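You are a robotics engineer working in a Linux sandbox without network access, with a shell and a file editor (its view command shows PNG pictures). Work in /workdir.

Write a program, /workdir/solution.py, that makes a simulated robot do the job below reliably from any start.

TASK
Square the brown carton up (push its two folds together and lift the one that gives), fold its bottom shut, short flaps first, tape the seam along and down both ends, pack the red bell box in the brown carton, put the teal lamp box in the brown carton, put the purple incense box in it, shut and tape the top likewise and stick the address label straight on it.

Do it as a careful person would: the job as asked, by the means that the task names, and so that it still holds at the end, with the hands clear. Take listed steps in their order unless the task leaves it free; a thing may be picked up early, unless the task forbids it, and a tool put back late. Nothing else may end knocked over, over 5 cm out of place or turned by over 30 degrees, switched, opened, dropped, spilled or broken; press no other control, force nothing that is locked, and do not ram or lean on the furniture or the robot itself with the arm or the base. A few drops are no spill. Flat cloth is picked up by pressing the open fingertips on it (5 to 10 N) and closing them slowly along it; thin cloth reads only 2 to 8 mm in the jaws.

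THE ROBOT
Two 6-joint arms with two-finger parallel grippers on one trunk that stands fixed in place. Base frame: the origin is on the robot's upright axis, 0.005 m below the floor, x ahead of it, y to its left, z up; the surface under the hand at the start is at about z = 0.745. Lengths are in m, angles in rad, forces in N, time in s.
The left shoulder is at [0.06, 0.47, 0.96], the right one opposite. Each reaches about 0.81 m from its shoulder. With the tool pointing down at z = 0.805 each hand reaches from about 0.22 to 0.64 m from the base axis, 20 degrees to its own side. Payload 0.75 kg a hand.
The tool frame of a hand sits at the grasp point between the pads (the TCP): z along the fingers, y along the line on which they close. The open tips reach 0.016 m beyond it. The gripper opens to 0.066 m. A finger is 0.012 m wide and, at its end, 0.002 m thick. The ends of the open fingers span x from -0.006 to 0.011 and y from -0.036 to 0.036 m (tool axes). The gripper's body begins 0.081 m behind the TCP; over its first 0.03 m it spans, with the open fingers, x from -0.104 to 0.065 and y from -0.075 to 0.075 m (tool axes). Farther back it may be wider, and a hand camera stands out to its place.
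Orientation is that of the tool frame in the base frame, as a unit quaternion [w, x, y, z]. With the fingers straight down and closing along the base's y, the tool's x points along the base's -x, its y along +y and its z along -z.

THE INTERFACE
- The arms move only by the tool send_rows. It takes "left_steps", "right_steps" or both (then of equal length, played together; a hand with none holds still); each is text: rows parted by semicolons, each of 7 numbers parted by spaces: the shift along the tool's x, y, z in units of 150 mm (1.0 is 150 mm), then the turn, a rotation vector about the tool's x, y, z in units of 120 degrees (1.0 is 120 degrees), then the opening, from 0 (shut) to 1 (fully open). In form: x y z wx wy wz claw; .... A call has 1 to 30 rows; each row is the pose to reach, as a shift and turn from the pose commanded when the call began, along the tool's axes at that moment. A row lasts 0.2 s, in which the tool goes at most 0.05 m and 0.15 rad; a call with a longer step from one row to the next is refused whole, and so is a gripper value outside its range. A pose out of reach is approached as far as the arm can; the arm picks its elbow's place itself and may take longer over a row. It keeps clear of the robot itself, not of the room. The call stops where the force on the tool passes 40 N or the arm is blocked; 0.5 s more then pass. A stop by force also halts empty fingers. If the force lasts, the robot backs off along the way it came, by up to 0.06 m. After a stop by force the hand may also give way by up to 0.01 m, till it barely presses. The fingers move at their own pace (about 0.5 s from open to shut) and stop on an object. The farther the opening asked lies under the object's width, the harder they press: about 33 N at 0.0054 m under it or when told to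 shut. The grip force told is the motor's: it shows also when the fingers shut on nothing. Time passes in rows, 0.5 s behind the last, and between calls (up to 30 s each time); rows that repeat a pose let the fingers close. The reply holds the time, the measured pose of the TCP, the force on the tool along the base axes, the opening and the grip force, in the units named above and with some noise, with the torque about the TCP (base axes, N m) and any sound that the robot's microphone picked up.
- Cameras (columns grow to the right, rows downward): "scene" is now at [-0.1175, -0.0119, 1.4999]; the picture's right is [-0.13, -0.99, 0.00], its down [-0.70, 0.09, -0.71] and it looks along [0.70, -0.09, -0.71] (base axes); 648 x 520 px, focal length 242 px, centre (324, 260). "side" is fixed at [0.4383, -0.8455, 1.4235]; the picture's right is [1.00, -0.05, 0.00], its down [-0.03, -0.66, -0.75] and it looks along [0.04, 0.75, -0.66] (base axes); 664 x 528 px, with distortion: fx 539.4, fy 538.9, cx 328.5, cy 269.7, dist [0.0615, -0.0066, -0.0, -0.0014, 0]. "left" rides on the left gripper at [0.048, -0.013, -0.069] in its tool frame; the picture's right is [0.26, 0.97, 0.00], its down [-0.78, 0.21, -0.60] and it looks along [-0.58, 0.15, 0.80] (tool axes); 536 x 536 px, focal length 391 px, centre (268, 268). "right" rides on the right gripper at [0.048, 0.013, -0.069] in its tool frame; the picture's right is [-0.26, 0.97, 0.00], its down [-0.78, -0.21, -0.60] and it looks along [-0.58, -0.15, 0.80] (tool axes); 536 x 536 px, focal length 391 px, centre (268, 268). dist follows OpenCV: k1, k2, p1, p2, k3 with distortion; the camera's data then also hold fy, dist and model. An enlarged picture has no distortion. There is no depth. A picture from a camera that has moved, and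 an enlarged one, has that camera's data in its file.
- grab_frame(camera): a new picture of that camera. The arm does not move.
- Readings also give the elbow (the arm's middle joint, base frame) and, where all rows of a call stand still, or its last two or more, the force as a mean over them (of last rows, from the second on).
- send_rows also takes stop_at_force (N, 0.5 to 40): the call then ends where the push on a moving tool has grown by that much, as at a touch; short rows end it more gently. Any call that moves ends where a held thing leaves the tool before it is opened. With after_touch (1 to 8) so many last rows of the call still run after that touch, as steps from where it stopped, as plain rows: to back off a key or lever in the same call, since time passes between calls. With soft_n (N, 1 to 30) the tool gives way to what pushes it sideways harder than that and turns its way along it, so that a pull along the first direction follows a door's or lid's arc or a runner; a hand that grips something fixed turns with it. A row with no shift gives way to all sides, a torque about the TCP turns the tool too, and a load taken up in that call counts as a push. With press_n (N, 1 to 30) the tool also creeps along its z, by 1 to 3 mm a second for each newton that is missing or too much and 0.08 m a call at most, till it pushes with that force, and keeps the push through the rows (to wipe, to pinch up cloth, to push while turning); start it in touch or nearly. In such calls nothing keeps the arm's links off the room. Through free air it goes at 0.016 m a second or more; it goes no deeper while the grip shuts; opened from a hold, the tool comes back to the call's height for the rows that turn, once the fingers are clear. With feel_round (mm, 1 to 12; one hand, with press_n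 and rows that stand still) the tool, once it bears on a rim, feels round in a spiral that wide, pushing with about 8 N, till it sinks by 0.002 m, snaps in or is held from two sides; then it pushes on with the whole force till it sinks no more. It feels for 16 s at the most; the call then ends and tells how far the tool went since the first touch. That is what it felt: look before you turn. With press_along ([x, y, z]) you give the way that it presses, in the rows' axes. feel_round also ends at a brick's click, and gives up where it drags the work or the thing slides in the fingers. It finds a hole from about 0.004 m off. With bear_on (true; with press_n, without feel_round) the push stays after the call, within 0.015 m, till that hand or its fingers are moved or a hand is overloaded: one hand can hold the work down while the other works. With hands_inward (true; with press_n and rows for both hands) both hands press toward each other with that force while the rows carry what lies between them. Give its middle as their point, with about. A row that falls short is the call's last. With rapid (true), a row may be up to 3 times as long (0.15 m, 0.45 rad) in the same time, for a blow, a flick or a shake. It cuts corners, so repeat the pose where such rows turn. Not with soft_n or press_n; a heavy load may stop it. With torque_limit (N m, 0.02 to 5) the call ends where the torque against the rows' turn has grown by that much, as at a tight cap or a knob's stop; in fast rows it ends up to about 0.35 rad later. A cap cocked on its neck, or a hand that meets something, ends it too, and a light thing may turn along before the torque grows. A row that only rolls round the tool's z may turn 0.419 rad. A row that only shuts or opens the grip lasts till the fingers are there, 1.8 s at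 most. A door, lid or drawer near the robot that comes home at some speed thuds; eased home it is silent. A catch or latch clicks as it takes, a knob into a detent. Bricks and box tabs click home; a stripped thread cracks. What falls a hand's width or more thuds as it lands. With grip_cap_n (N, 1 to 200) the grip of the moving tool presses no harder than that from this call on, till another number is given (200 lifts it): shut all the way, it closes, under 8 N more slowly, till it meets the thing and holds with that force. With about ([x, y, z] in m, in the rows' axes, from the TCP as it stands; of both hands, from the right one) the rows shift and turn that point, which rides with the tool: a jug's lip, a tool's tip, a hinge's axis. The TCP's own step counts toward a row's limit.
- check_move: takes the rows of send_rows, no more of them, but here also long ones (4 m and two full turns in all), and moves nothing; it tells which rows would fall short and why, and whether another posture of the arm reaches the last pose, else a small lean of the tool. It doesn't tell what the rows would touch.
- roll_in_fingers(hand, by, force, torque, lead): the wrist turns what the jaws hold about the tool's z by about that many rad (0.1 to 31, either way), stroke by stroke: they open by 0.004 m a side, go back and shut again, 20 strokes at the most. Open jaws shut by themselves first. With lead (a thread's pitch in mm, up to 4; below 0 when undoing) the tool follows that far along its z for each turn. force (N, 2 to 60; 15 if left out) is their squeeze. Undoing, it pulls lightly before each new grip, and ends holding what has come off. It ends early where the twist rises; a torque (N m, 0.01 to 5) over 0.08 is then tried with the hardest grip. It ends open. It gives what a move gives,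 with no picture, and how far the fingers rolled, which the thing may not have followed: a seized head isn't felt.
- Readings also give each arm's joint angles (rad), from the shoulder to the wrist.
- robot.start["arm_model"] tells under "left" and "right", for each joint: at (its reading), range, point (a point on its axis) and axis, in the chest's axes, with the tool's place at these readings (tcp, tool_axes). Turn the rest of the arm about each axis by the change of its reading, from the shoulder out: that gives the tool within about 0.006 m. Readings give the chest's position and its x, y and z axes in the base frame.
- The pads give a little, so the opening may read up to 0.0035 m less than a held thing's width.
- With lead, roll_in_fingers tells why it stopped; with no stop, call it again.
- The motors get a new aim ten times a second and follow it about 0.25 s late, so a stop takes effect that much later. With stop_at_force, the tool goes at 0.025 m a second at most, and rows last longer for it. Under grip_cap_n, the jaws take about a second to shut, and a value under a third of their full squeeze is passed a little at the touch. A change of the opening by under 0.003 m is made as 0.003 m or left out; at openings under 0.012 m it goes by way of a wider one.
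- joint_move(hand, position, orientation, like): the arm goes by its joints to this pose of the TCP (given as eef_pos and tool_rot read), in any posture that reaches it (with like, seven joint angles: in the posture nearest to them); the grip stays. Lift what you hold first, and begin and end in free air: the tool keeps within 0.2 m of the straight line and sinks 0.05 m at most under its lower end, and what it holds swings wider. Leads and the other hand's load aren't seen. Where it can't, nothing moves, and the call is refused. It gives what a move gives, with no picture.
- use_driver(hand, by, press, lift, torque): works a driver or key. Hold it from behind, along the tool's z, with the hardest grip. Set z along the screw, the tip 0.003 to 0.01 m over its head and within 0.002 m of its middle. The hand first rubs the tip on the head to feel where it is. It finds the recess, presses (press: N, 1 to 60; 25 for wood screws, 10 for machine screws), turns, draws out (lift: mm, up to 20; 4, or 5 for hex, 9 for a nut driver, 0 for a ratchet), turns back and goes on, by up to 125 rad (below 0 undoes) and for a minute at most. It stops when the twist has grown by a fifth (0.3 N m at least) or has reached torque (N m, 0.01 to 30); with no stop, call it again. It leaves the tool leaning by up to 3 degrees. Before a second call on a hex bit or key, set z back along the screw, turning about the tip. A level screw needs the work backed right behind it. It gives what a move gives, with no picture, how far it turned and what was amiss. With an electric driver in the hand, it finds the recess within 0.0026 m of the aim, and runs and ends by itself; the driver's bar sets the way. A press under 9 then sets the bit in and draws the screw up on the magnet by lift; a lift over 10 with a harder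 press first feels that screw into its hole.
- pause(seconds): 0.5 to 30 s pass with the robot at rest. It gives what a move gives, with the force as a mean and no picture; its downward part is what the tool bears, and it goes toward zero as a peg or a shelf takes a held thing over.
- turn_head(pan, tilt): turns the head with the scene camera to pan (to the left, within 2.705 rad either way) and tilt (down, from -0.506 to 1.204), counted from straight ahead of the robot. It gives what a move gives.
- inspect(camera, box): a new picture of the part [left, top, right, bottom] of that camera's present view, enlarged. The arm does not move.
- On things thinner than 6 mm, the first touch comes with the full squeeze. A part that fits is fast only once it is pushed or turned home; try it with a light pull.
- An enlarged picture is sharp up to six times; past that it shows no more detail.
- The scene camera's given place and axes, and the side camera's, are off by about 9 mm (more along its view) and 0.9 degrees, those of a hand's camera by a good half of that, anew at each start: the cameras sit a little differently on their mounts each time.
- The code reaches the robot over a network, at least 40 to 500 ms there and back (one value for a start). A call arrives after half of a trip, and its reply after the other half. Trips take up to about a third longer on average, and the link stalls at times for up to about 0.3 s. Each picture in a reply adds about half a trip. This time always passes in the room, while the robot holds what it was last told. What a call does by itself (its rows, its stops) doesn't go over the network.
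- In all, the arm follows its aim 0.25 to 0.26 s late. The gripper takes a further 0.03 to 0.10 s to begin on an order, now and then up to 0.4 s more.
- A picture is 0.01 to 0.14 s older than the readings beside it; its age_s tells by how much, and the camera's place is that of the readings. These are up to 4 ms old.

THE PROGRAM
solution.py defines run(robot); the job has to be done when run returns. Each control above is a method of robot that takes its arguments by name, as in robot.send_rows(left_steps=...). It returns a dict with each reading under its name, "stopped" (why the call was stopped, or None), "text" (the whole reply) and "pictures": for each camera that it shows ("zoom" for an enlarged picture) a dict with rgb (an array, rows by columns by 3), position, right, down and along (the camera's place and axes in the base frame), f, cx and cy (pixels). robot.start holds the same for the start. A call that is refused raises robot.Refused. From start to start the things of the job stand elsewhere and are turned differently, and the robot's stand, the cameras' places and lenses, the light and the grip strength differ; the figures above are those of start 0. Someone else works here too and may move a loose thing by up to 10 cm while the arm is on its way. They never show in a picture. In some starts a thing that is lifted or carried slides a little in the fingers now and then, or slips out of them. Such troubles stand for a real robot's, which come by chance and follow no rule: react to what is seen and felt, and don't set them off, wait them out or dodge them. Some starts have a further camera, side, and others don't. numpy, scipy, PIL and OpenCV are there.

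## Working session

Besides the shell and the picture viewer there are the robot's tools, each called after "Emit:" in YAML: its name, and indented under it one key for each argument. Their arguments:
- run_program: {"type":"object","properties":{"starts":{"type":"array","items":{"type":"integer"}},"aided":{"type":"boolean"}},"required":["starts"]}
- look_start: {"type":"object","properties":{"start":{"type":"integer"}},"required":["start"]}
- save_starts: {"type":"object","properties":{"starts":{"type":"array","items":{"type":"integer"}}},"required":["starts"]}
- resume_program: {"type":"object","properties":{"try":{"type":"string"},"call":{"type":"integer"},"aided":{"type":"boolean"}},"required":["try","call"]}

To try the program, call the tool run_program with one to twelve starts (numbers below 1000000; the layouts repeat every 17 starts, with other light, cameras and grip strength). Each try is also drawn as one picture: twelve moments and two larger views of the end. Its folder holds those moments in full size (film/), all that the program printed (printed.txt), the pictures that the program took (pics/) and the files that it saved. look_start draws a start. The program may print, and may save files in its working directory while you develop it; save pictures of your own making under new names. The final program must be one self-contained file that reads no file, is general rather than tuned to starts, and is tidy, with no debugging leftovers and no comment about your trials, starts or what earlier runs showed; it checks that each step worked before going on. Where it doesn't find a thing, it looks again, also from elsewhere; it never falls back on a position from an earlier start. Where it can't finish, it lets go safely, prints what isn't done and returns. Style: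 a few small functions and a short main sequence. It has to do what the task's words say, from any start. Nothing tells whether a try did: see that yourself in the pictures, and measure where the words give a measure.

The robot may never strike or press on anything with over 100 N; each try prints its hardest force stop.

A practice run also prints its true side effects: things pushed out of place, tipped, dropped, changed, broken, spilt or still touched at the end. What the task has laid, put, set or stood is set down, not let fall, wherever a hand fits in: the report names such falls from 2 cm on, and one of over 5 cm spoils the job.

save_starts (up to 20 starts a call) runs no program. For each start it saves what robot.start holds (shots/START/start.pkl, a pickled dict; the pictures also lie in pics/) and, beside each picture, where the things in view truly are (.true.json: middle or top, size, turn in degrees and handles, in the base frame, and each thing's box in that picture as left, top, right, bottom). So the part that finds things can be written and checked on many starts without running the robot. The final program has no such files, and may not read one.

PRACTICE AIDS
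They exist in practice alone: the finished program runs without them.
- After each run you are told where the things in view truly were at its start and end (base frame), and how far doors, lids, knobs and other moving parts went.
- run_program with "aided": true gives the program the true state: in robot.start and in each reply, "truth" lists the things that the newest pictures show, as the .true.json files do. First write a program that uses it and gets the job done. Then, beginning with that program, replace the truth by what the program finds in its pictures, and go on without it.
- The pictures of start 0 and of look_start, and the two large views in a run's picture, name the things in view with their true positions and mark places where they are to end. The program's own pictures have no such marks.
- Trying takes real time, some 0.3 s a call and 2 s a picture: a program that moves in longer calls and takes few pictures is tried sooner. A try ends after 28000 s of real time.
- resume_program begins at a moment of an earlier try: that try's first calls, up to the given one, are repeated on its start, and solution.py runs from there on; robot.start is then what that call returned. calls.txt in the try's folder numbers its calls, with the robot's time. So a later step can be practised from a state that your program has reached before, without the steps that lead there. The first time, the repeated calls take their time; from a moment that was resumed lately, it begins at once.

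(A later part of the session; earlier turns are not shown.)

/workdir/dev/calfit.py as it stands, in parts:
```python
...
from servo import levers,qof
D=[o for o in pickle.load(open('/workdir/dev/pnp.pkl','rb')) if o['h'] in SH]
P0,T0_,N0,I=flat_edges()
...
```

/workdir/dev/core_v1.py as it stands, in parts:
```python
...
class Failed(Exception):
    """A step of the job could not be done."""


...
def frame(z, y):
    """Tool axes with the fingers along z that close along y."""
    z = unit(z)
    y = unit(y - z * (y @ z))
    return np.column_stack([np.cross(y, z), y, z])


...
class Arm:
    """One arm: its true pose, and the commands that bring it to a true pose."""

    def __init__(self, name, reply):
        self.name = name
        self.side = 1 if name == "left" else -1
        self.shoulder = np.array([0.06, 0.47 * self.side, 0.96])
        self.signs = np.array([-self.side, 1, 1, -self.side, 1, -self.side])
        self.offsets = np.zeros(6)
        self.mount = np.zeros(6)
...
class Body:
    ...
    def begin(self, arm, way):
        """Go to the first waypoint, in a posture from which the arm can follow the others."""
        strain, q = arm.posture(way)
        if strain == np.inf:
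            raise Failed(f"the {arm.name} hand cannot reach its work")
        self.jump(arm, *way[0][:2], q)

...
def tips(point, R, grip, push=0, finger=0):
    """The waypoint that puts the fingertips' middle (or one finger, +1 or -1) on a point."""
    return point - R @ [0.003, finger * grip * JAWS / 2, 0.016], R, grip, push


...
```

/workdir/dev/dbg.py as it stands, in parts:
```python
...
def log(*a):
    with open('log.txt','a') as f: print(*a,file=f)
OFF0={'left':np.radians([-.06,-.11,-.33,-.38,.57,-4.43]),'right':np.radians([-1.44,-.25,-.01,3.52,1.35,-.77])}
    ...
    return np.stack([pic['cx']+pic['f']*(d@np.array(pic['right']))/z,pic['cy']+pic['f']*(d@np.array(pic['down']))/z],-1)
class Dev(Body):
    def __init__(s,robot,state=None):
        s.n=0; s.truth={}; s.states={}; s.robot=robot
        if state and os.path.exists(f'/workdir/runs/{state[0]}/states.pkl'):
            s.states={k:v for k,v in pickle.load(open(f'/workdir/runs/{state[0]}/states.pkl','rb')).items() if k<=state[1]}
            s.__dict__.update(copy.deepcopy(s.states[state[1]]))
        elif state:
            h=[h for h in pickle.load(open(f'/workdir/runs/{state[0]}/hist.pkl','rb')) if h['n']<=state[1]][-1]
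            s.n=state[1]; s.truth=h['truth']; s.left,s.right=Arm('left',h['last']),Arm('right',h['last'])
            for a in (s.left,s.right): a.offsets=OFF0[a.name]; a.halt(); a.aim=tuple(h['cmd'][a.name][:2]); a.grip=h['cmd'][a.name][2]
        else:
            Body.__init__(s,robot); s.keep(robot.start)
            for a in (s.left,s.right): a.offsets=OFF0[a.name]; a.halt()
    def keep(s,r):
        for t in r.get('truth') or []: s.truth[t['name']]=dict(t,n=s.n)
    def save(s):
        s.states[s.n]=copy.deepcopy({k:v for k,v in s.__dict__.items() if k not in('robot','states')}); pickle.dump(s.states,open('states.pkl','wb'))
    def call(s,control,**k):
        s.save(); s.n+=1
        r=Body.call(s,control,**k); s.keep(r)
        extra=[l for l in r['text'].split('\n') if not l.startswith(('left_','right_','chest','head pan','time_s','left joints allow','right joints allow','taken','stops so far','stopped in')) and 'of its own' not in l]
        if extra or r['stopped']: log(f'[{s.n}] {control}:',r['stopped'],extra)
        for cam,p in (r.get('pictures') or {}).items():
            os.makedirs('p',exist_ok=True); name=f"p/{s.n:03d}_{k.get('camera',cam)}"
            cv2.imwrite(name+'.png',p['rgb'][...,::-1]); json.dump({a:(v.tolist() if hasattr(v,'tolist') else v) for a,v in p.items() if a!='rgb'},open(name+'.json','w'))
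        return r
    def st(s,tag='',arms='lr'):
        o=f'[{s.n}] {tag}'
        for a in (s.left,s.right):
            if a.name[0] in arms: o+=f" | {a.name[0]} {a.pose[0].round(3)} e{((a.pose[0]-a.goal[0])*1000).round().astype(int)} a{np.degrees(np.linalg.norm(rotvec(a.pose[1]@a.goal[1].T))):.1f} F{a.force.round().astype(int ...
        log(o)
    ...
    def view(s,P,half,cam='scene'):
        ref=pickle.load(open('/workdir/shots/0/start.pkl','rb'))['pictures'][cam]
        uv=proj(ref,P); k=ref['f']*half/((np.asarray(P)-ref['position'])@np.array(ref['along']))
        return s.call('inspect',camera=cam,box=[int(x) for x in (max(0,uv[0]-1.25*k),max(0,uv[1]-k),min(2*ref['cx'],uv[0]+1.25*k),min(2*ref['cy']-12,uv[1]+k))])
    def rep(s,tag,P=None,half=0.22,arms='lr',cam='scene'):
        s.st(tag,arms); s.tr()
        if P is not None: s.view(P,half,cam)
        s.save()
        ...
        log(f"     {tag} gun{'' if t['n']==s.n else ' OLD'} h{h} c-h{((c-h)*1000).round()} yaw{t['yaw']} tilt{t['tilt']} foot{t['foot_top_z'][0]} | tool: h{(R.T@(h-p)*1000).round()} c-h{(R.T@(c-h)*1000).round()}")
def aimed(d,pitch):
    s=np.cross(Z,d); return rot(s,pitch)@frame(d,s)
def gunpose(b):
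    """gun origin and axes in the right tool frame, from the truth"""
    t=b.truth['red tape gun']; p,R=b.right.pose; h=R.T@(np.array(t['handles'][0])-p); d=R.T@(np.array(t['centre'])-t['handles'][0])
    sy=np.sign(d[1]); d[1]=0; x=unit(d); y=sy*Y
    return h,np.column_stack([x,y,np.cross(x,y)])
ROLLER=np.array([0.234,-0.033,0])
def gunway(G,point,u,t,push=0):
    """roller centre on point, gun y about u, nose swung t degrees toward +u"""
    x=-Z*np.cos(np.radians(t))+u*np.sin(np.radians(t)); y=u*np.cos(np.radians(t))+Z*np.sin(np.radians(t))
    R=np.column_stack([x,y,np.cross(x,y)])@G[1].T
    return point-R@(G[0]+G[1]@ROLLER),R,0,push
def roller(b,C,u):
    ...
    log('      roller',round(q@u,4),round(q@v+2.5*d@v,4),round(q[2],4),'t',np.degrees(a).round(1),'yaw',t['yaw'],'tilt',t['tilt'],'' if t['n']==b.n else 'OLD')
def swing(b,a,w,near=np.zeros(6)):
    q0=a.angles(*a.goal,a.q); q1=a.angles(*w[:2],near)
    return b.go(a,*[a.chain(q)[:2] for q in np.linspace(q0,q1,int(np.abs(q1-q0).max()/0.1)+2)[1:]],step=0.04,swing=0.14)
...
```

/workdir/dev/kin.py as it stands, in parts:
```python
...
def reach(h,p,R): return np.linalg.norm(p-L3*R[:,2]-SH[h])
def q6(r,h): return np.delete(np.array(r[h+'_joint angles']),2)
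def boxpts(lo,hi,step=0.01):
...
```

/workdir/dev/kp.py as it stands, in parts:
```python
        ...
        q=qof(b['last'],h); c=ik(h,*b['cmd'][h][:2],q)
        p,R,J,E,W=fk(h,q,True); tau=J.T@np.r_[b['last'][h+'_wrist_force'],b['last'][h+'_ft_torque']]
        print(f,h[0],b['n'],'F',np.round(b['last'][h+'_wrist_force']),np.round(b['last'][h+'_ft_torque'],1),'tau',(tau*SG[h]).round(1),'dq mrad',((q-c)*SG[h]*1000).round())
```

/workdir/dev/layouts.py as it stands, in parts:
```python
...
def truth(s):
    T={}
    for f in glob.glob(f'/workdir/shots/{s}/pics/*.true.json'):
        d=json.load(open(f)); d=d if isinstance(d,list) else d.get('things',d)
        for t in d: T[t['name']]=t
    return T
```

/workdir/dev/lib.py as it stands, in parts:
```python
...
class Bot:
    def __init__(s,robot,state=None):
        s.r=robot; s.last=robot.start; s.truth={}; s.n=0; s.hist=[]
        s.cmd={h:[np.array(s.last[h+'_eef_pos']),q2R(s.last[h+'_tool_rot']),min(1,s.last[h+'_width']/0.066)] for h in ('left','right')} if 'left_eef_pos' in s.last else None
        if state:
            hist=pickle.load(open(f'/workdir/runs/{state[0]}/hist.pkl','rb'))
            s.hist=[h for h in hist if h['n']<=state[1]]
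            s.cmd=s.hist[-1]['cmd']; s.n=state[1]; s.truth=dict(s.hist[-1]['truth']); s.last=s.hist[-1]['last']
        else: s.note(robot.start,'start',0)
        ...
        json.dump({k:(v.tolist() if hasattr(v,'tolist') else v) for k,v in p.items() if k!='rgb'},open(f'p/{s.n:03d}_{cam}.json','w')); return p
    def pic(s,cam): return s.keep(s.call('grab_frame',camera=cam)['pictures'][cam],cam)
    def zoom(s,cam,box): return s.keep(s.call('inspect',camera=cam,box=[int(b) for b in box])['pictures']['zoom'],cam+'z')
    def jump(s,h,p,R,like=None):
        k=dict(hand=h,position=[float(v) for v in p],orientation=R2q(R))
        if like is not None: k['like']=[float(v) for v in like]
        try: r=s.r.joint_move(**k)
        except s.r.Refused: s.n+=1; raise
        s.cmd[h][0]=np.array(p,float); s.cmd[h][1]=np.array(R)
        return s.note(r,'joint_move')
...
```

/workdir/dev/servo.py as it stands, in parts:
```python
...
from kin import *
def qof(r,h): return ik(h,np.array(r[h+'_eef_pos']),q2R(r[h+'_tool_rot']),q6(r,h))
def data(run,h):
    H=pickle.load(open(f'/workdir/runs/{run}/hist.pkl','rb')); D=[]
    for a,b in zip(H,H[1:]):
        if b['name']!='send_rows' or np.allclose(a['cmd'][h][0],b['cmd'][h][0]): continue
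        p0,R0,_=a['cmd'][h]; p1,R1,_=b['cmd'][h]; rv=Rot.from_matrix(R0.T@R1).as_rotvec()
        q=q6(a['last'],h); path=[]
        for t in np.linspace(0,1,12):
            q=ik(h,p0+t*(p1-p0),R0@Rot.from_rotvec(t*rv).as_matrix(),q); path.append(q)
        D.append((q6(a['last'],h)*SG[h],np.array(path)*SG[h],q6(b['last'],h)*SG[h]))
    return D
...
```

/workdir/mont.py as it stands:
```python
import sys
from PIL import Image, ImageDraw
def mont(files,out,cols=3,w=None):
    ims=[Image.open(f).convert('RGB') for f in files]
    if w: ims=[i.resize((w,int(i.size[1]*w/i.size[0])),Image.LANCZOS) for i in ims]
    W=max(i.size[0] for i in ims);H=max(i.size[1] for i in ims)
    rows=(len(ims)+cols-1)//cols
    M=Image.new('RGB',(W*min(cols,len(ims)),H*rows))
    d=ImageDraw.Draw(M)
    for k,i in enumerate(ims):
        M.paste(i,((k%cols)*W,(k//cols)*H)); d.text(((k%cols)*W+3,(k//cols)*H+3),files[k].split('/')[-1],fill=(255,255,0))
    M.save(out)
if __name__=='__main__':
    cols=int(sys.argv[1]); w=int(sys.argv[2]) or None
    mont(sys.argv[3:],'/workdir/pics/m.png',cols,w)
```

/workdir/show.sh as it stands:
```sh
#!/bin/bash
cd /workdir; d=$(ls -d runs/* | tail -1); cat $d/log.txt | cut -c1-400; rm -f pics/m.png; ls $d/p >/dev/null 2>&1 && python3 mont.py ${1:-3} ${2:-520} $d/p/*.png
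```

```bash
cd /workdir; cat > dev/core.py <<'E'
import copy
from typing import NamedTuple

import cv2
import numpy as np
from scipy.optimize import least_squares
from scipy.spatial.transform import Rotation

X, Y, Z = np.eye(3)


class Failed(Exception):
    """A step of the job could not be done."""


# ---------------------------------------------------------------- geometry

def norm(v):
    return np.linalg.norm(v, axis=-1)


def unit(v):
    return np.asarray(v, float) / norm(v)[..., None]


def turn(vector):
    vector = np.array(vector, float)
    return Rotation.from_rotvec(vector.reshape(-1, 3)).as_matrix().reshape(*vector.shape, 3)


def rot(axis, degrees):
    return turn(unit(axis) * np.radians(degrees))


def rotvec(R):
    return Rotation.from_matrix(R).as_rotvec()


def frame(z, y):
    """Tool axes with the fingers along z that close along y."""
    z = unit(z)
    y = unit(y - z * (y @ z))
    return np.column_stack([np.cross(y, z), y, z])


def aimed(direction, pitch):
    """Tool axes that point along a level direction, pitch degrees downward, with level jaws."""
    side = np.cross(Z, direction)
    return rot(side, pitch) @ frame(direction, side)


class Place(NamedTuple):
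    """Where a thing is. For things on the table u points to the right and v away from the robot."""
    p: np.ndarray
    R: np.ndarray
    u = property(lambda self: self.R[:, 0])
    v = property(lambda self: self.R[:, 1])

    def at(self, u, v, w=0.0):
        return self.p + self.R @ [u, v, w]

    def shifted(self, u, v, w=0.0, yaw=0.0):
        return Place(self.at(u, v, w), self.R @ rot(Z, yaw))

    def block(self, low, high):
        """The obstacle that spans low to high in this place's axes."""
        return self.at(*np.add(low, high) / 2), self.R, np.subtract(high, low) / 2


def clearance(centres, radii, blocks):
    """The least gap between balls (by rows of a path) and blocks."""
    middles, axes, halves = map(np.array, zip(*blocks))
    outside = np.abs(np.einsum("nkbi,bij->nkbj", centres[:, :, None] - middles, axes)) - halves
    gaps = norm(np.maximum(outside, 0)) + np.minimum(outside.max(axis=-1), 0)
    return (gaps - radii[:, None]).min(axis=(1, 2))


# ---------------------------------------------------------------- arms

UPPER, FORE, HAND = np.array([0.06, 0, 0.3]), 0.3, 0.1997
TOOL = np.array([[0, 0, 1], [0, 1, 0], [-1, 0, 0.0]])
LOWEST = np.array([-3.054, -1.815, 0.035, -3.054, -1.832, -3.054])
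HIGHEST = np.array([3.054, 1.221, 3.106, 3.054, 2.199, 3.054])
NEAREST, FARTHEST = 0.135, 0.599
JAWS = 0.066
FAST, STEADY, SLOW = 0.025, 0.012, 0.006
# A joint comes to rest off its command by its sag (linear in the levers of elbow,
# wrist, hand and camera) and by its friction, which grows with that sag.
SAG = np.array([[0, 0, 0, 0], [0.0334, -0.0033, 0.0276, -0.0035], [0, -0.0027, 0.028, -0.0077],
                [0, 0, 0.0728, 0.0118], [0, 0, 0.0233, 0.0118], [0, 0, 0, 0.025]])
BIAS = np.array([0, 0.0078, -0.0025, 0, 0, 0])
FRICTION = np.array([0.0028, 0.0107, 0.0053, 0.0032, 0.0043, 0.0038])
LOAD_FRICTION = np.array([0, 0.593, 0.384, 0, 0, 0])
STIFFNESS = np.array([170, 170, 300, 60, 150, 18.0])
# The hand as balls (x, y, z, radius) in the tool's axes: fingers, rail, cameras, wrist.
HAND_BALLS = np.array(
    [[x, side * y, z, r] for x, y, z, r in [(0.003, 0.002, 0.012, 0.005), (0.003, 0.008, -0.012, 0.012),
                                            (-0.008, 0.016, -0.045, 0.013), (0.016, 0.016, -0.045, 0.013),
                                            (-0.008, 0.063, -0.088, 0.014), (0.013, 0.063, -0.088, 0.014),
                                            (0.003, 0.025, -0.095, 0.025)] for side in (1, -1)]
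    + [[0.054, 0.015, -0.08, 0.013], [0.054, -0.015, -0.08, 0.013], [-0.08, 0, -0.105, 0.026],
       [-0.045, 0, -0.115, 0.025], [0, 0, -0.135, 0.035], [0, 0, -0.2, 0.04]])


class Way(NamedTuple):
    """A waypoint: true tool pose, opening on the way there, force to press with and metres a row."""
    p: np.ndarray
    R: np.ndarray
    grip: float
    pace: float = FAST
    push: np.ndarray = np.zeros(3)

    def moved(self, shift, pace=FAST):
        return Way(self.p + shift, self.R, self.grip, pace)


def tips(point, R, grip, pace=FAST, push=np.zeros(3), finger=0):
    """The waypoint that puts the fingertips' middle (or one finger, +1 or -1) on a point."""
    return Way(point - R @ [0.003, finger * grip * JAWS / 2, 0.016], R, grip, pace, push)


def rows_between(a, b):
    return int(np.ceil(max(norm(b.p - a.p) / b.pace, norm(rotvec(a.R.T @ b.R)) / (0.04 + 4 * b.pace), 1e-6)))


def between(a, b, rows):
    """Places, axes and pushes from waypoint a (left out) to b."""
    share = np.arange(1, rows + 1)[:, None] / rows
    return a.p + share * (b.p - a.p), a.R @ turn(share * rotvec(a.R.T @ b.R)), a.push + share * (b.push - a.push)


class Arm:
    """One arm: its true pose, and the commands that bring it to a true pose."""

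    def __init__(self, name, reply):
        self.name = name
        self.side = 1 if name == "left" else -1
        self.shoulder = np.array([0.06, 0.47 * self.side, 0.96])
        self.signs = np.array([-self.side, 1, 1, -self.side, 1, -self.side])
        self.offsets = np.zeros(6)
        self.weight, self.load = 0.0, np.zeros((0, 4))
        self.grip = min(1.0, reply[name + "_width"] / JAWS)
        self.read(reply)
        self.halt()

    def read(self, reply):
        w, x, y, z = reply[self.name + "_tool_rot"]
        self.told = Place(np.array(reply[self.name + "_eef_pos"]), Rotation.from_quat([x, y, z, w]).as_matrix())
        self.q = np.delete(reply[self.name + "_joint angles"], 2) * self.signs
        if abs(self.q[4]) > 0.1:
            self.q = self.angles(self.told.p[None], self.told.R[None], self.q)[0]
        self.width = reply[self.name + "_width"]
        self.force = np.array(reply[self.name + "_wrist_force"])

    def halt(self):
        self.aim, self.target = self.told, self.q + self.offsets
        self.heading, self.push = np.zeros(6), np.zeros(3)

    @property
    def pose(self):
        return Place(*self.chain(self.q + self.offsets)[:2])

    @property
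    def goal(self):
        return Way(*self.chain(self.target)[:2], self.grip, FAST, self.push)

    def chain(self, q):
        """Tool place and axes, each joint's axis, the elbow and the wrist at joint angles q."""
        q = np.moveaxis(q, -1, 0)[..., None]
        waist = turn(q[0] * Z)
        elbow = self.shoulder + waist @ turn(q[1] * Y) @ UPPER
        fore = waist @ turn((q[1] + q[2] - np.pi / 2) * Y)
        wrist = elbow + FORE * fore[..., 0]
        rolled = fore @ turn(q[3] * X)
        hand = rolled @ turn(q[4] * Y) @ turn(q[5] * X)
        axes = [waist[..., 2], waist[..., 1], waist[..., 1], fore[..., 0], rolled[..., 1], hand[..., 0]]
        return wrist + HAND * hand[..., 0], hand @ TOOL, np.stack(axes, axis=-2), elbow, wrist

    def angles(self, p, R, before):
        """The joint angles along a path of tool poses, going on from the angles before."""
        wrist = p - HAND * R[..., 2] - self.shoulder
        upper, bend = norm(UPPER), np.arctan2(UPPER[0], UPPER[2])
        far = np.clip(norm(wrist), 0.02, upper + FORE - 1e-6)
        waist = np.arctan2(wrist[:, 1], wrist[:, 0])
        lift = np.arctan2(norm(wrist[:, :2]), wrist[:, 2]) - bend
        lift -= np.arccos((upper ** 2 + far ** 2 - FORE ** 2) / (2 * upper * far))
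        elbow = np.pi + bend - np.arccos((upper ** 2 + FORE ** 2 - far ** 2) / (2 * upper * FORE))
        M = turn(np.outer(np.pi / 2 - lift - elbow, Y)) @ turn(np.outer(-waist, Z)) @ R @ TOOL.T
        plain = np.arctan2(M[:, 1, 0], -M[:, 2, 0])
        roll = np.unwrap(np.r_[before[3], plain], period=np.pi)[1:]
        tilt = np.arccos(np.clip(M[:, 0, 0], -1, 1)) * np.cos(roll - plain)
        spin = np.unwrap(np.r_[before[5], np.arctan2(M[:, 0, 1], M[:, 0, 2]) + roll - plain])[1:]
        return np.column_stack([waist, lift, elbow, roll, tilt, spin])

    def room(self, p, R, q):
        """How far a path stays from the ends of the arm's reach and joints, in metres (a radian as 0.1)."""
        reach, motors = norm(p - HAND * R[..., 2] - self.shoulder), q - self.offsets
        jerk = np.abs(np.diff(q, axis=0, prepend=q[:1])).max()
        return min(FARTHEST - reach.max(), reach.min() - NEAREST, 0.1 * (0.9 - jerk),
                   0.1 * np.minimum(motors - LOWEST, HIGHEST - motors).min() - 0.003)

    def posture(self, ways):
        """The joint angles at the first waypoint from which the arm follows them all best."""
        parts = [between(a, b, rows_between(a, b)) for a, b in zip(ways[:1] + ways, ways)]
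        p, R, _ = map(np.concatenate, zip(*parts))
        paths = [self.angles(p, R, [0, 0, 0, roll, 0, 0]) for roll in (-np.pi / 2, np.pi / 2)]
        return max(paths, key=lambda q: min(self.room(p, R, q), 0.02) - 0.001 * norm(q[0] - self.target))[0]

    def balls(self, q):
        """Balls round the hand, its load and the forearm along a joint path."""
        p, R, _, elbow, wrist = self.chain(q)
        balls = np.vstack([HAND_BALLS, self.load])
        balls[:8, 1] += np.sign(balls[:8, 1]) * self.grip * JAWS / 2
        forearm = wrist[:, None] + np.linspace(0.2, 1, 5)[:, None] * (elbow - wrist)[:, None]
        return np.hstack([p[:, None] + balls[:, :3] @ R.transpose(0, 2, 1), forearm]), np.r_[balls[:, 3], [0.035] * 5]

    def commands(self, q, push):
        """The poses to ask for so that the true joints follow q and the tool presses with push."""
        p, R, axes, elbow, wrist = self.chain(q)
        shoulder = np.broadcast_to(self.shoulder, p.shape)
        joints = np.stack([shoulder, shoulder, elbow, wrist, wrist, wrist], axis=1)
        levers = [spot[:, None] - joints for spot in (elbow, wrist, wrist + 0.1 * R[..., 2])] + [-0.1 * R[:, None, :, 0]]
        sag = sum(share * np.cross(lever, axes)[..., 2] for share, lever in zip(SAG.T, levers))
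        effort = (np.cross(axes, p[:, None] - joints) * (push + self.weight * Z)[:, None]).sum(axis=-1) / STIFFNESS
        headings = []
        for change in np.diff(q, axis=0, prepend=self.target[None]):
            self.heading = np.clip(self.heading + change / 0.002, -1, 1)
            headings.append(self.heading)
        self.target, self.push = q[-1], push[-1]
        friction = np.array(headings) * (FRICTION + LOAD_FRICTION * np.abs(sag))
        return list(map(Place, *self.chain(q - self.offsets - sag - BIAS + effort + friction)[:2]))


class Body:
    """The robot with both arms. Without a robot it only rehearses and notes the room that it had."""

    def __init__(self, robot):
        self.robot = robot
        self.left, self.right = Arm("left", robot.start), Arm("right", robot.start)
        base = Place(np.zeros(3), np.eye(3))
        self.blocks = {"platform": base.block((-0.5, -0.6, 0), (0.175, 0.6, 0.833)),
                       "mast": base.block((-0.3, -0.1, 0), (-0.06, 0.1, 1.6)),
                       "left shoulder": base.block((0, 0.41, 0), (0.12, 0.53, 0.98)),
                       "right shoulder": base.block((0, -0.53, 0), (0.12, -0.41, 0.98))}
        self.work = []
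        self.room, self.heard = np.inf, ""

    def call(self, control, **arguments):
        reply = getattr(self.robot, control)(**arguments)
        self.heard += reply["text"]
        if "left_eef_pos" in reply:
            self.left.read(reply)
            self.right.read(reply)
        return reply

    def other(self, arm):
        return self.left if arm is self.right else self.right

    def rehearse(self, step, *arguments):
        """The least room, in metres, that the arms would have in a step; below zero it cannot be done."""
        double = copy.copy(self)
        double.robot, double.room, double.blocks = None, np.inf, dict(self.blocks)
        double.left, double.right = copy.copy(self.left), copy.copy(self.right)
        try:
            step(double, *arguments)
        except Failed:
            pass
        return double.room

    def route(self, arm, last):
        """A joint path to the angles last that keeps off the things, the work and the other arm."""
        centres, radii = self.other(arm).balls(self.other(arm).target[None])
        blocks = [*self.blocks.values(), *self.work] + [(c, np.eye(3), np.full(3, r)) for c, r in zip(centres[0], radii)]
        first, chance = arm.target, np.random.default_rng(0)
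        vias = first + np.sort(chance.random((1500, 2, 6)), axis=1) * (last - first)
        vias += chance.normal(size=(1500, 2, 6)) * chance.random((1500, 1, 1)) * [0.4, 0.7, 0.7, 0.2, 0.5, 0]
        vias = np.clip(vias, LOWEST + 0.2, HIGHEST - 0.2)
        plans = [np.array([first, last])] + [np.array([first, *via, last]) for via in vias]
        ends = clearance(*arm.balls(plans[0]), blocks)
        paces = np.array([0.06, 0.06, 0.07, 0.11, 0.11, 0.13])
        best, widest = None, -np.inf
        for plan in sorted(plans, key=lambda plan: norm(np.diff(plan, axis=0) / paces).sum()):
            q = np.vstack([np.linspace(a, b, int(norm((b - a) / paces)) + 2)[1:] for a, b in zip(plan, plan[1:])])
            rows = np.arange(len(q))
            wanted = np.minimum(0.03, np.minimum(ends[0] + 0.003 * rows, ends[1] + 0.003 * rows[::-1]) - 0.002)
            spare = min((clearance(*arm.balls(q), blocks) - wanted).min(), arm.room(*arm.chain(q)[:2], q) + 0.003)
            if spare > widest:
                best, widest = q, spare
            if spare >= 0:
                break
        if widest < -0.015:
            raise Failed(f"the {arm.name} arm finds no free way")
        return best

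    def enter(self, arm, ways):
        """Go through free air to the first waypoint, in a posture that suits the others too."""
        last = arm.posture(ways)
        self.open(arm, ways[0].grip)
        self.allow(arm, ways[0].p[None], ways[0].R[None], last[None])
        if self.robot:
            q = self.route(arm, last)
            self.send({arm: arm.commands(q, np.zeros((len(q), 3)))})
            if np.abs(arm.q + arm.offsets - last).max() > 0.2:
                self.settle(arm, last - arm.offsets)
        arm.target = last

    def settle(self, arm, q):
        """Put the motors at q by a joint move, which leaves their command known."""
        p, R = arm.chain(q)[:2]
        x, y, z, w = Rotation.from_matrix(R).as_quat().tolist()
        self.call("joint_move", hand=arm.name, position=p.tolist(), orientation=[w, x, y, z],
                  like=np.insert(q * arm.signs, 2, 0).tolist())
        arm.halt()
        arm.aim = Place(p, R)

    def allow(self, arm, p, R, q):
        room = arm.room(p, R, q)
        if not self.robot:
            self.room = room = min(self.room, room, clearance(*arm.balls(q), self.blocks.values()).min())
        if room < -0.003:
            raise Failed(f"the {arm.name} hand cannot reach its work")

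    def move(self, ways):
        """Lead the arms together through their lists of waypoints; the jaws change while they stand."""
        parts, last = {arm: [] for arm in ways}, {arm: arm.goal for arm in ways}
        for ends in zip(*ways.values()):
            ends = dict(zip(ways, ends))
            for arm, end in ends.items():
                if end.grip != arm.grip:
                    self.follow(parts)
                    self.open(arm, end.grip)
            rows = max(rows_between(last[arm], ends[arm]) for arm in ways)
            for arm in ways:
                parts[arm].append(between(last[arm], ends[arm], rows))
            last = ends
        self.follow(parts)

    def go(self, arm, *ways):
        self.move({arm: ways})

    def follow(self, parts):
        commands = {}
        for arm in filter(parts.get, parts):
            p, R, push = map(np.concatenate, zip(*parts[arm]))
            q = arm.angles(p, R, arm.target)
            self.allow(arm, p, R, q)
            commands[arm], parts[arm] = arm.commands(q, push), []
        if commands:
            self.send(commands)

    def open(self, arm, grip):
        if grip != arm.grip:
            arm.grip = grip
            self.send({arm: [arm.aim]})

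    def wait(self, seconds):
        if self.robot:
            self.call("pause", seconds=seconds)

    def send(self, commands, **options):
        """Send the arms' commanded poses, in rows and calls no longer than the robot takes."""
        if not self.robot:
            return
        rows, last = [], [Way(*arm.aim, 0) for arm in commands]
        for poses in zip(*commands.values()):
            ends = [Way(*pose, 0) for pose in poses]
            n = 1 + int(max(max(norm(b.p - a.p) / 0.048, norm(rotvec(a.R.T @ b.R)) / 0.147) for a, b in zip(last, ends)))
            rows += zip(*[map(Place, *between(a, b, n)[:2]) for a, b in zip(last, ends)])
            last = ends
        for first in range(0, len(rows), 30):
            for arm, poses in zip(commands, zip(*rows[first:first + 30])):
                numbers = [np.r_[(p - arm.aim.p) @ arm.aim.R / 0.15, np.degrees(rotvec(arm.aim.R.T @ R)) / 120, arm.grip]
                           for p, R in poses]
                options[arm.name + "_steps"] = ";".join(" ".join(f"{x:.5f}" for x in row) for row in numbers)
                arm.aim = poses[-1]
            if self.call("send_rows", **options)["stopped"]:
                for arm in commands:
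                    arm.halt()
                raise Failed("a hand was stopped on its way")
E
python3 - <<'E'
import re
s=open('/workdir/dev/dbg.py').read()
a=s.index('class Dev'); b=s.index('    def keep')
s=s[:a]+'''class Dev(Body):
    def __init__(s,robot,state=None):
        s.n=0; s.truth={}; s.states={}
        Body.__init__(s,robot) if 'left_width' in robot.start else Body.__init__(s,type('R',(),dict(start=pickle.load(open('/workdir/shots/0/start.pkl','rb')))))
        s.robot=robot
        if state:
            s.states={k:v for k,v in pickle.load(open(f'/workdir/runs/{state[0]}/states.pkl','rb')).items() if k<=state[1]}
            s.__dict__.update(copy.deepcopy(s.states[state[1]]))
            for a in (s.left,s.right):
                if 'target' not in a.__dict__:
                    g=a.__dict__.pop('goal'); a.target=a.angles(g[0][None],g[1][None],a.q)[0]; a.aim=Place(*a.aim); a.load=np.zeros((0,4)); a.push=a.push+np.zeros(3)
        else:
            s.keep(robot.start)
            for a in (s.left,s.right): a.offsets=OFF0[a.name]; a.halt()
        if 'table' not in s.blocks:
            B=Place(np.array([0.394,0.133,0.745]),rot(Z,-82)); s.B=B
            s.blocks.update(table=B.block((-.3,-.18,-.5),(1,.6,0)),board=B.block((-.1,-.16,0),(.1,.16,.012)),feeder=B.block((-.06,-.129,0),(.06,-.011,.087)),
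              items=B.block((-.076,.018,0),(.076,.15,.087)),gun=B.block((.62,-.2,0),(.76,.13,.07)),sheet=B.block((.1,.36,0),(.65,.5,.35)))
'''+s[b:]
s=s.replace("        s.save(); s.n+=1\n        r=Body.call(s,control,**k); s.keep(r)","        s.n+=1\n        r=Body.call(s,control,**k); s.keep(r); s.heard=s.heard[-20000:]; s.save()")
s=s.replace("if k not in('robot','states')","if k not in('robot','states','heard')")
s=s.replace("r{a.reach(*a.pose):.2f}","r{norm(a.chain(a.q)[4]-a.shoulder):.2f}")
s=s[:s.index('def aimed')]+s[s.index('def gunpose'):s.index('def swing')]
s=s.replace("return point-R@(G[0]+G[1]@ROLLER),R,0,push","return Way(point-R@(G[0]+G[1]@ROLLER),R,0,pace,push+np.zeros(3))").replace("t,push=0):","t,push=0,pace=0.005):")
s=s.replace("    def st(s","""    def allow(s,arm,p,R,q):
        try: Body.allow(s,arm,p,R,q)
        except Failed:
            if s.robot or getattr(s,'why',0): log('CANNOT',s.n,s.explain(arm,p,R,q))
            raise
        if s.robot and min(clearance(*arm.balls(q),s.blocks.values()).min(),arm.room(p,R,q))<0.003: log('   tight',s.n,s.explain(arm,p,R,q))
    def explain(s,arm,p,R,q):
        r=norm(p-HAND*R[...,2]-arm.shoulder); c={n:int(1000*clearance(*arm.balls(q),[b]).min()) for n,b in s.blocks.items()}
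        return f'{arm.name} end {p[-1].round(3)} reach {r.min():.3f}-{r.max():.3f} q {q.min(0).round(2)} {q.max(0).round(2)} jerk {np.abs(np.diff(q,axis=0,prepend=q[:1])).max():.2f} { {n:v for n,v in c.items() if v<10} }'
    def st(s""",1)
open('/workdir/dev/dbg.py','w').write(s)
E
cat > dev/dry.py <<'E'
"""Kinematic dry run of solution.py: python3 dev/dry.py [start]"""
import sys,os,shutil,runpy,time; sys.path.insert(0,'/workdir/dev')
import dbg
from dbg import *
os.makedirs('/tmp/dry',exist_ok=True); os.chdir('/tmp/dry'); open('log.txt','w').close()
T=[0]
def call(s,control,**k):
    s.n+=1; T[0]+=0.9+0.2*max([v.count(';')+1 for n,v in k.items() if n.endswith('_steps')]+[0])+k.get('seconds',0)
    for a in (s.left,s.right): a.q=a.target-a.offsets; a.told=Place(*a.chain(a.q)[:2])
    return dict(stopped=None,text='')
Dev.call,Dev.save=call,lambda s:0
class R: start=pickle.load(open(f'/workdir/shots/{sys.argv[1] if sys.argv[1:] else 0}/start.pkl','rb'))
t=time.time()
try: runpy.run_path('/workdir/solution.py')['run'](R); print('dry ok',round(T[0]),'s sim',round(time.time()-t,1),'s cpu')
finally: os.system('grep -E "tight|CANNOT" log.txt')
E
cat > solution.py <<'E'
import sys; sys.path.insert(0,'/workdir/dev')
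from dbg import *
def run(robot):
    b=Dev(robot,('054_start0',221)); l,r=b.left,b.right; T=0.745; B=b.B; V=np.array([0.38,-0.08,0.85])
    C=Place(np.array([0.447,-0.197,T]),rot(Z,-73)); u,v=C.u,C.v
    b.work=[C.block((-.125,-.137,0),(.125,.055,.178))]
    a=rot(Z,-20)@v; R=frame(a,-Z); G=C.at(0,-0.040,0.1747); R1=frame(v,-Z)
    D=B.shifted(0.24,-0.07); E=D.at(0,0.0865,0.1); R2=frame(-Z,-D.v)
    way=[tips(G-0.12*a,R,0.5),tips(G-0.025*a,R,0.5,STEADY),tips(G,R1,0.5,SLOW),tips(G+0.04*Z,R1,0,SLOW),tips((G+E)/2+0.11*Z,rot(u,-45)@R1,0,STEADY),tips(E+0.05*Z,R2,0,STEADY),tips(E,R2,0,SLOW),tips(E+0.11*Z-0.02*D.v,rot(D.u,10)@R2,0.4,STEADY)]
    b.enter(l,[tips(B.at(0,0,0.3),aimed(B.u,60),1)])
    b.enter(r,way); b.go(r,*way[1:3]); b.rep('in'); b.open(r,0); b.rep('pinch',V)
    b.go(r,*way[3:6]); b.rep('up',V); b.go(r,way[6]); b.rep('set'); b.go(r,way[7]); b.rep('free',V)
    b.view(B.at(0,-0.08,0.07),0.09);b.view(B.at(0,-0.08,0.07),0.1,'side')
E
python3 dev/dry.py
```

```text
dry ok 42 s sim 2.3 s cpu
```

Emit:
resume_program:
  try: "054_start0"
  call: 221
  aided: true

```text
start 0: the program ran to its end; ended at 575 s after 16 calls; force stops 0; side effects: none; picture: runs/055_start0/film.png
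truly, at the start (base frame, m): brown carton middle [0.411, -0.132, 0.747], turned -82.0 degrees; red bell box middle [0.431, 0.189, 0.794], turned -82.0 degrees; brown carton inside top [0.367, -0.138, 0.833], turned -82.0 degrees; teal lamp box middle [0.445, 0.09, 0.787], turned -82.0 degrees; purple incense box middle [0.522, 0.151, 0.775], turned -82.0 degrees; address label middle [0.3, 0.12, 0.832], turned -82.0 degrees; label feeder middle [0.325, 0.124, 0.794], turned -82.0 degrees; order board middle [0.394, 0.133, 0.751], turned -82.0 degrees; brown carton back bottom flap middle [0.342, -0.313, 0.756], turned to 0.0 degrees (shut 90.0, open 0.0); brown carton front bottom flap middle [0.318, -0.145, 0.747], turned to 0.0 degrees (shut 90.0, open 0.0); brown carton back wall middle [0.435, -0.3, 0.756], turned to 178.0 degrees (shut 90.0, open 0.0); brown carton left bottom flap middle [0.317, -0.11, 0.753], turned to 0.0 degrees (shut 90.0, open 0.0); brown carton left wall middle [0.406, -0.097, 0.753], turned to 2.0 degrees (shut 90.0, open 0.0); brown carton right bottom flap middle [0.351, -0.348, 0.75], turned to -0.0 degrees (shut 90.0, open 0.0); brown carton right wall middle [0.44, -0.335, 0.75], turned to 2.0 degrees (shut 90.0, open 0.0); brown carton left top flap middle [0.495, -0.085, 0.753], turned to 0.0 degrees (shut 90.0, open 0.0)
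truly, at the end (base frame, m): brown carton middle [0.445, -0.109, 0.797], turned -81.0 degrees; red bell box middle [0.431, 0.189, 0.794], turned -82.0 degrees; teal lamp box middle [0.445, 0.09, 0.787], turned -82.0 degrees; purple incense box middle [0.522, 0.152, 0.775], turned -82.0 degrees; address label middle [0.3, 0.12, 0.832], turned -82.0 degrees; brown carton front top flap middle [0.444, -0.109, 0.891], turned to 0.4 degrees (shut 90.0, open 0.0); brown carton left top flap middle [0.341, -0.006, 0.887], turned to 1.2 degrees (shut 90.0, open 0.0); brown carton right top flap middle [0.378, -0.246, 0.887], turned to 0.0 degrees (shut 90.0, open 0.0); brown carton back top flap middle [0.274, -0.142, 0.891], turned to 0.0 degrees (shut 90.0, open 0.0); brown carton left wall middle [0.341, -0.005, 0.797], turned to 87.8 degrees (shut 90.0, open 0.0); brown carton front bottom flap middle [0.402, -0.116, 0.747], turned to 90.1 degrees (shut 90.0, open 0.0); brown carton right wall middle [0.378, -0.246, 0.797], turned to 87.8 degrees (shut 90.0, open 0.0); brown carton back wall middle [0.274, -0.142, 0.797], turned to 92.2 degrees (shut 90.0, open 0.0); brown carton left bottom flap middle [0.349, -0.047, 0.75], turned to 89.9 degrees (shut 90.0, open 0.0); brown carton right bottom flap middle [0.37, -0.203, 0.752], turned to 91.9 degrees (shut 90.0, open 0.0); brown carton back bottom flap middle [0.317, -0.135, 0.747], turned to 90.2 degrees (shut 90.0, open 0.0)
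truly, parts that move: brown carton back bottom flap turns from 90 (shut) to 0 (open) degrees: 0 at the start, 0 to 90.3 on the way, 90.2 at the end; brown carton front bottom flap turns from 90 (shut) to 0 (open) degrees: 0 at the start, 0 to 90.1 on the way, 90.1 at the end; brown carton back wall turns from 90 (shut) to 0 (open) degrees: 178 at the start, 92.2 to 178 on the way, 92.2 at the end; brown carton left bottom flap turns from 90 (shut) to 0 (open) degrees: 0 at the start, 0 to 90 on the way, 89.9 at the end; brown carton left wall turns from 90 (shut) to 0 (open) degrees: 2 at the start, 2 to 87.8 on the way, 87.8 at the end; brown carton right bottom flap turns from 90 (shut) to 0 (open) degrees: -0 at the start, -0 to 95.7 on the way, 91.9 at the end; brown carton right wall turns from 90 (shut) to 0 (open) degrees: 2 at the start, 2 to 87.8 on the way, 87.8 at the end; brown carton left top flap turns from 90 (shut) to 0 (open) degrees: 0 at the start, 0 to 1.3 on the way, 1.2 at the end
```

```bash
cd /workdir; ./show.sh 3 520
```

```text
[227] in | l [0.394 0.138 1.061] e[0 0 0] a0.2 F[ 0 -1 -7] w65.9 r0.48 | r [ 0.392 -0.209  0.923] e[0 1 3] a0.5 F[  2   6 -11] w32.9 r0.25
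      carton [0.458, -0.198, 0.92] yaw-71.0 tilt180 bbf=90 fbf=90 ftf=2 lbf=90 ltf=1 lw=88 rbf=94 rw=88 
[228] pinch | l [0.394 0.138 1.061] e[0 0 0] a0.2 F[ 1  0 -7] w65.9 r0.48 | r [ 0.393 -0.209  0.922] e[0 1 3] a0.4 F[ 3  6 -2] w2.6 r0.25
      carton [0.458, -0.198, 0.921] yaw-71.0 tilt179 bbf=90 fbf=90 ftf=1 lbf=90 ltf=1 lw=88 rbf=94 rw=88 
[230] up | l [0.394 0.138 1.061] e[1 0 0] a0.2 F[ 0  0 -7] w65.9 r0.48 | r [ 0.442 -0.101  0.91 ] e[-1 -1 -1] a0.3 F[-14 -14  -3] w2.6 r0.55
      carton [0.447, -0.11, 0.845] yaw-81.0 tilt91 bbf=90 fbf=90 ftf=-1 lbf=90 ltf=1 lw=88 rbf=92 rw=88 
[232] set | l [0.394 0.138 1.061] e[1 0 0] a0.2 F[ 1 -1 -7] w65.9 r0.48 | r [ 0.444 -0.1    0.863] e[1 0 2] a0.2 F[-1  1  6] w2.6 r0.54
      carton [0.447, -0.11, 0.799] yaw-81.0 tilt90 bbf=90 fbf=90 lbf=90 ltf=1 lw=88 rbf=92 rw=88 
[234] free | l [0.394 0.138 1.061] e[1 0 1] a0.2 F[ 1 -1 -6] w65.9 r0.48 | r [ 0.42  -0.103  0.97 ] e[-1 -1 -1] a0.2 F[11 14  0] w26.6 r0.53
      carton [0.445, -0.109, 0.797] yaw-81.0 tilt90 bbf=90 fbf=90 lbf=90 ltf=1 lw=88 rbf=92 rw=88 
```

View /workdir/pics/m.png

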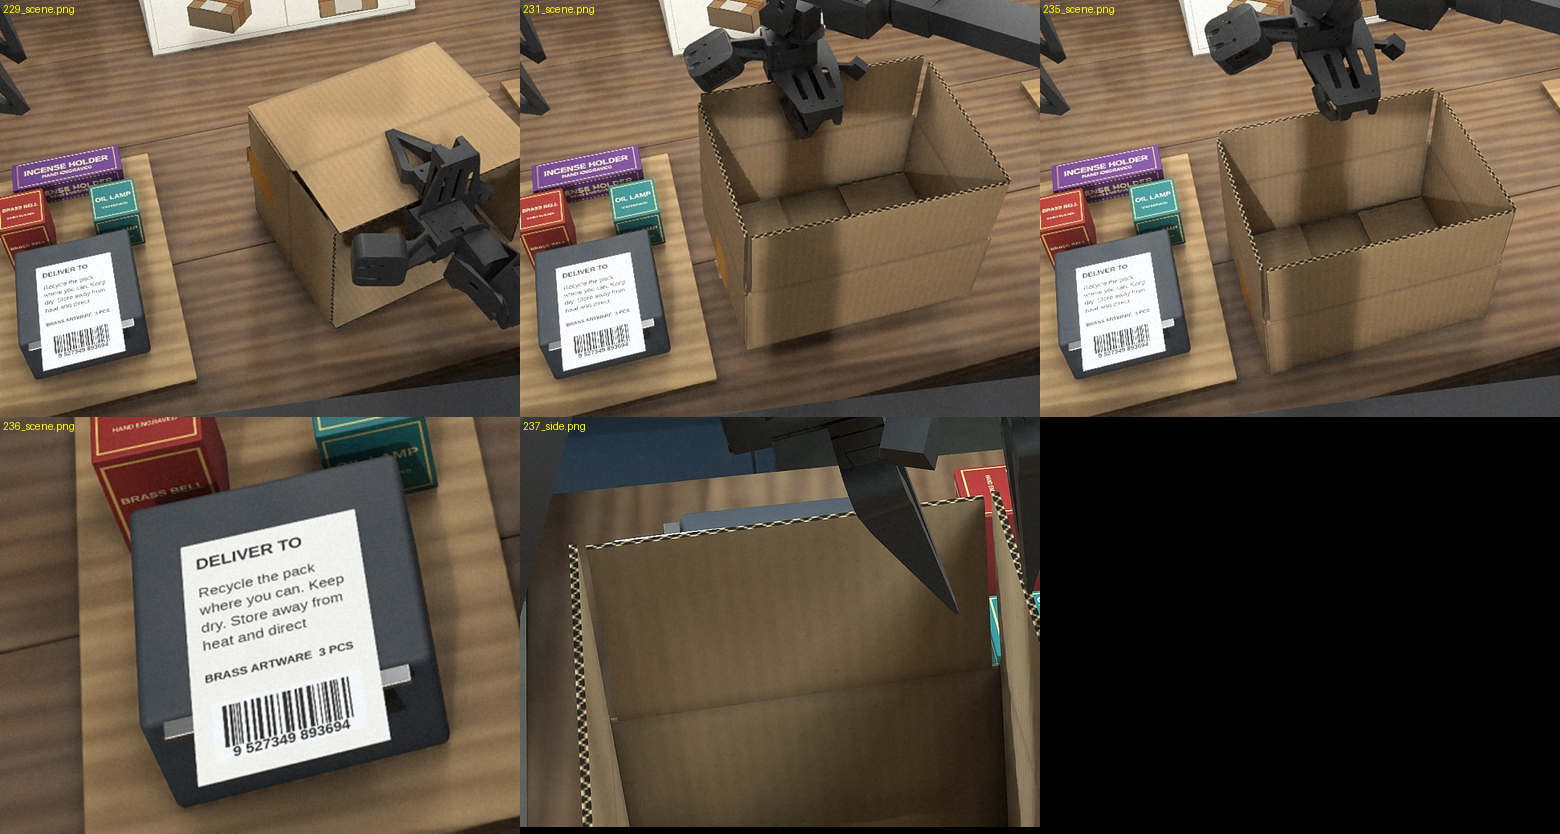

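```bash
cd /workdir
cat > solution.py <<'E'
import sys; sys.path.insert(0,'/workdir/dev')
from dbg import *
def run(robot):
    b=Dev(robot,('055_start0',237)); l,r=b.left,b.right; T=0.745; B=b.B; V=np.array([0.38,-0.08,0.85])
    C=Place(np.array([0.3595,-0.1255,T]),rot(Z,-81)); u,v=C.u,C.v
    b.work=[C.block((-.125,-.09,0),(.125,.09,.19)),b.blocks.pop('items')]
    b.enter(r,[tips(C.at(0.25,0,0.3),aimed(-u,60),1)])
    for name,(x,y),h,w,bite,slot,pitch,roll in (('red bell box',(-.05,.044),.075,.05,.022,.058,47,15),('teal lamp box',(.05,.044),.06,.052,.02,-.006,65,15),('purple incense box',(0,.129),.036,.042,.016,.035,55,-15)):
        g=min(1,(w+0.014)/JAWS); R=aimed(B.u,pitch); P=B.at(x,y,0.012+h-bite); R2=rot(u,roll)@aimed(u,pitch); side=0.104*R2[:,2]@v; low=0.0066+h-bite+0.012
        up=0.189+h-bite+0.025
        A=[tips(P+0.06*Z,R,g),tips(P,R,g,SLOW),tips(P+0.06*Z,R,0,SLOW),tips(P+0.19*Z,R,0,STEADY),tips(C.at(-0.11,0,up),aimed(u,pitch),0,STEADY),tips(C.at(slot-0.07,side,up),R2,0,STEADY),tips(C.at(slot,side,0.15),R2,0,STEADY),tips(C.at(slot,side,low),R2,0,SLOW)]
        g=(w+0.008)/JAWS
        A+=[A[6]._replace(grip=g,pace=SLOW),A[5]._replace(grip=g)]
        b.enter(l,A); b.go(l,A[1]); l.grip=0; b.send({l:[l.aim]},grip_cap_n=12); b.rep('grip',arms='l')
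        b.go(l,*A[2:7]); b.rep('over',arms='l'); b.go(l,A[7]); b.rep('in',V,arms='l'); b.go(l,*A[8:]); b.rep('out',V,arms='l')
        t=b.truth[name]; log(t['n'],(np.array(t['centre'])-C.p)@C.R,t['yaw'],t['tilt'])
    b.send({l:[l.aim]},grip_cap_n=200); b.call('grab_frame',camera='left')
E
python3 dev/dry.py
```

```text
   tight 254 left end [0.444 0.094 0.813] reach 0.475-0.482 q [-0.67  0.54  1.5  -0.47  0.7   1.01] [-0.67  0.64  1.54 -0.41  0.82  1.09] jerk 0.01 {'feeder': 1}
CANNOT 267 left end [ 0.346 -0.156  0.909] reach 0.487-0.603 q [-1.02  0.34  0.38 -0.8   0.75  0.38] [-0.42  1.1   1.47 -0.36  1.18  1.56] jerk 0.13 {}Traceback (most recent call last):
  File "/workdir/dev/dry.py", line 14, in <module>
    try: runpy.run_path('/workdir/solution.py')['run'](R); print('dry ok',round(T[0]),'s sim',round(time.time()-t,1),'s cpu')
         ~~~~~~~~~~~~~~~~~~~~~~~~~~~~~~~~~~~~~~~~~~~~~^^^
  File "/workdir/solution.py", line 15, in run
    b.go(l,*A[2:7]); b.rep('over',arms='l'); b.go(l,A[7]); b.rep('in',V,arms='l'); b.go(l,*A[8:]); b.rep('out',V,arms='l')
    ~~~~^^^^^^^^^^^
  File "/workdir/dev/core.py", line 339, in go
    self.move({arm: ways})
    ~~~~~~~~~^^^^^^^^^^^^^
  File "/workdir/dev/core.py", line 336, in move
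    self.follow(parts)
    ~~~~~~~~~~~^^^^^^^
  File "/workdir/dev/core.py", line 346, in follow
    self.allow(arm, p, R, q)
    ~~~~~~~~~~^^^^^^^^^^^^^^
  File "/workdir/dev/dbg.py", line 45, in allow
    try: Body.allow(s,arm,p,R,q)
         ~~~~~~~~~~^^^^^^^^^^^^^
  File "/workdir/dev/core.py", line 321, in allow
    raise Failed(f"the {arm.name} hand cannot reach its work")
core.Failed: the left hand cannot reach its work
```

```bash
cd /workdir; python3 - <<'E'
s=open('solution.py').read()
s=s.replace(".058,47,15)",".058,47,20)").replace("-.006,65,15)","-.006,65,20)").replace(".035,55,-15)",".03,56,-10)")
a=s.index("        A=[tips(P+0.06"); b=s.index("        t=b.truth")
s=s[:a]+'''        R1=rot(u,20)@aimed(u,pitch)
        A=[tips(P+0.06*Z,R,g),tips(P,R,g,SLOW),tips(P+0.06*Z,R,0,SLOW),tips(P+0.19*Z,R,0,STEADY),tips(C.at(-0.14,0.03,up),R1,0,STEADY),tips(C.at(slot-0.07,0.03,up),R1,0,STEADY),tips(C.at(slot,0.03,0.155),R1,0,STEADY),tips(C.at(slot,side,0.12),R2,0,SLOW),tips(C.at(slot,side,low),R2,0,SLOW)]
        g=(w+0.008)/JAWS
        A+=[A[7]._replace(grip=g),A[6]._replace(grip=g),A[5]._replace(grip=g)]
        b.enter(l,A); b.go(l,A[1]); l.grip=0; b.send({l:[l.aim]},grip_cap_n=12); b.rep('grip',arms='l')
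        b.go(l,*A[2:8]); b.rep('over',arms='l'); b.go(l,A[8]); b.rep('in',V,arms='l'); b.go(l,*A[9:]); b.rep('out',V,arms='l')
'''+s[b:]
open('solution.py','w').write(s)
E
python3 dev/dry.py
```

```text
   tight 254 left end [0.444 0.094 0.813] reach 0.475-0.482 q [-0.67  0.54  1.5  -0.47  0.7   1.01] [-0.67  0.64  1.54 -0.41  0.82  1.09] jerk 0.01 {'feeder': 1}
dry ok 126 s sim 0.5 s cpu
```

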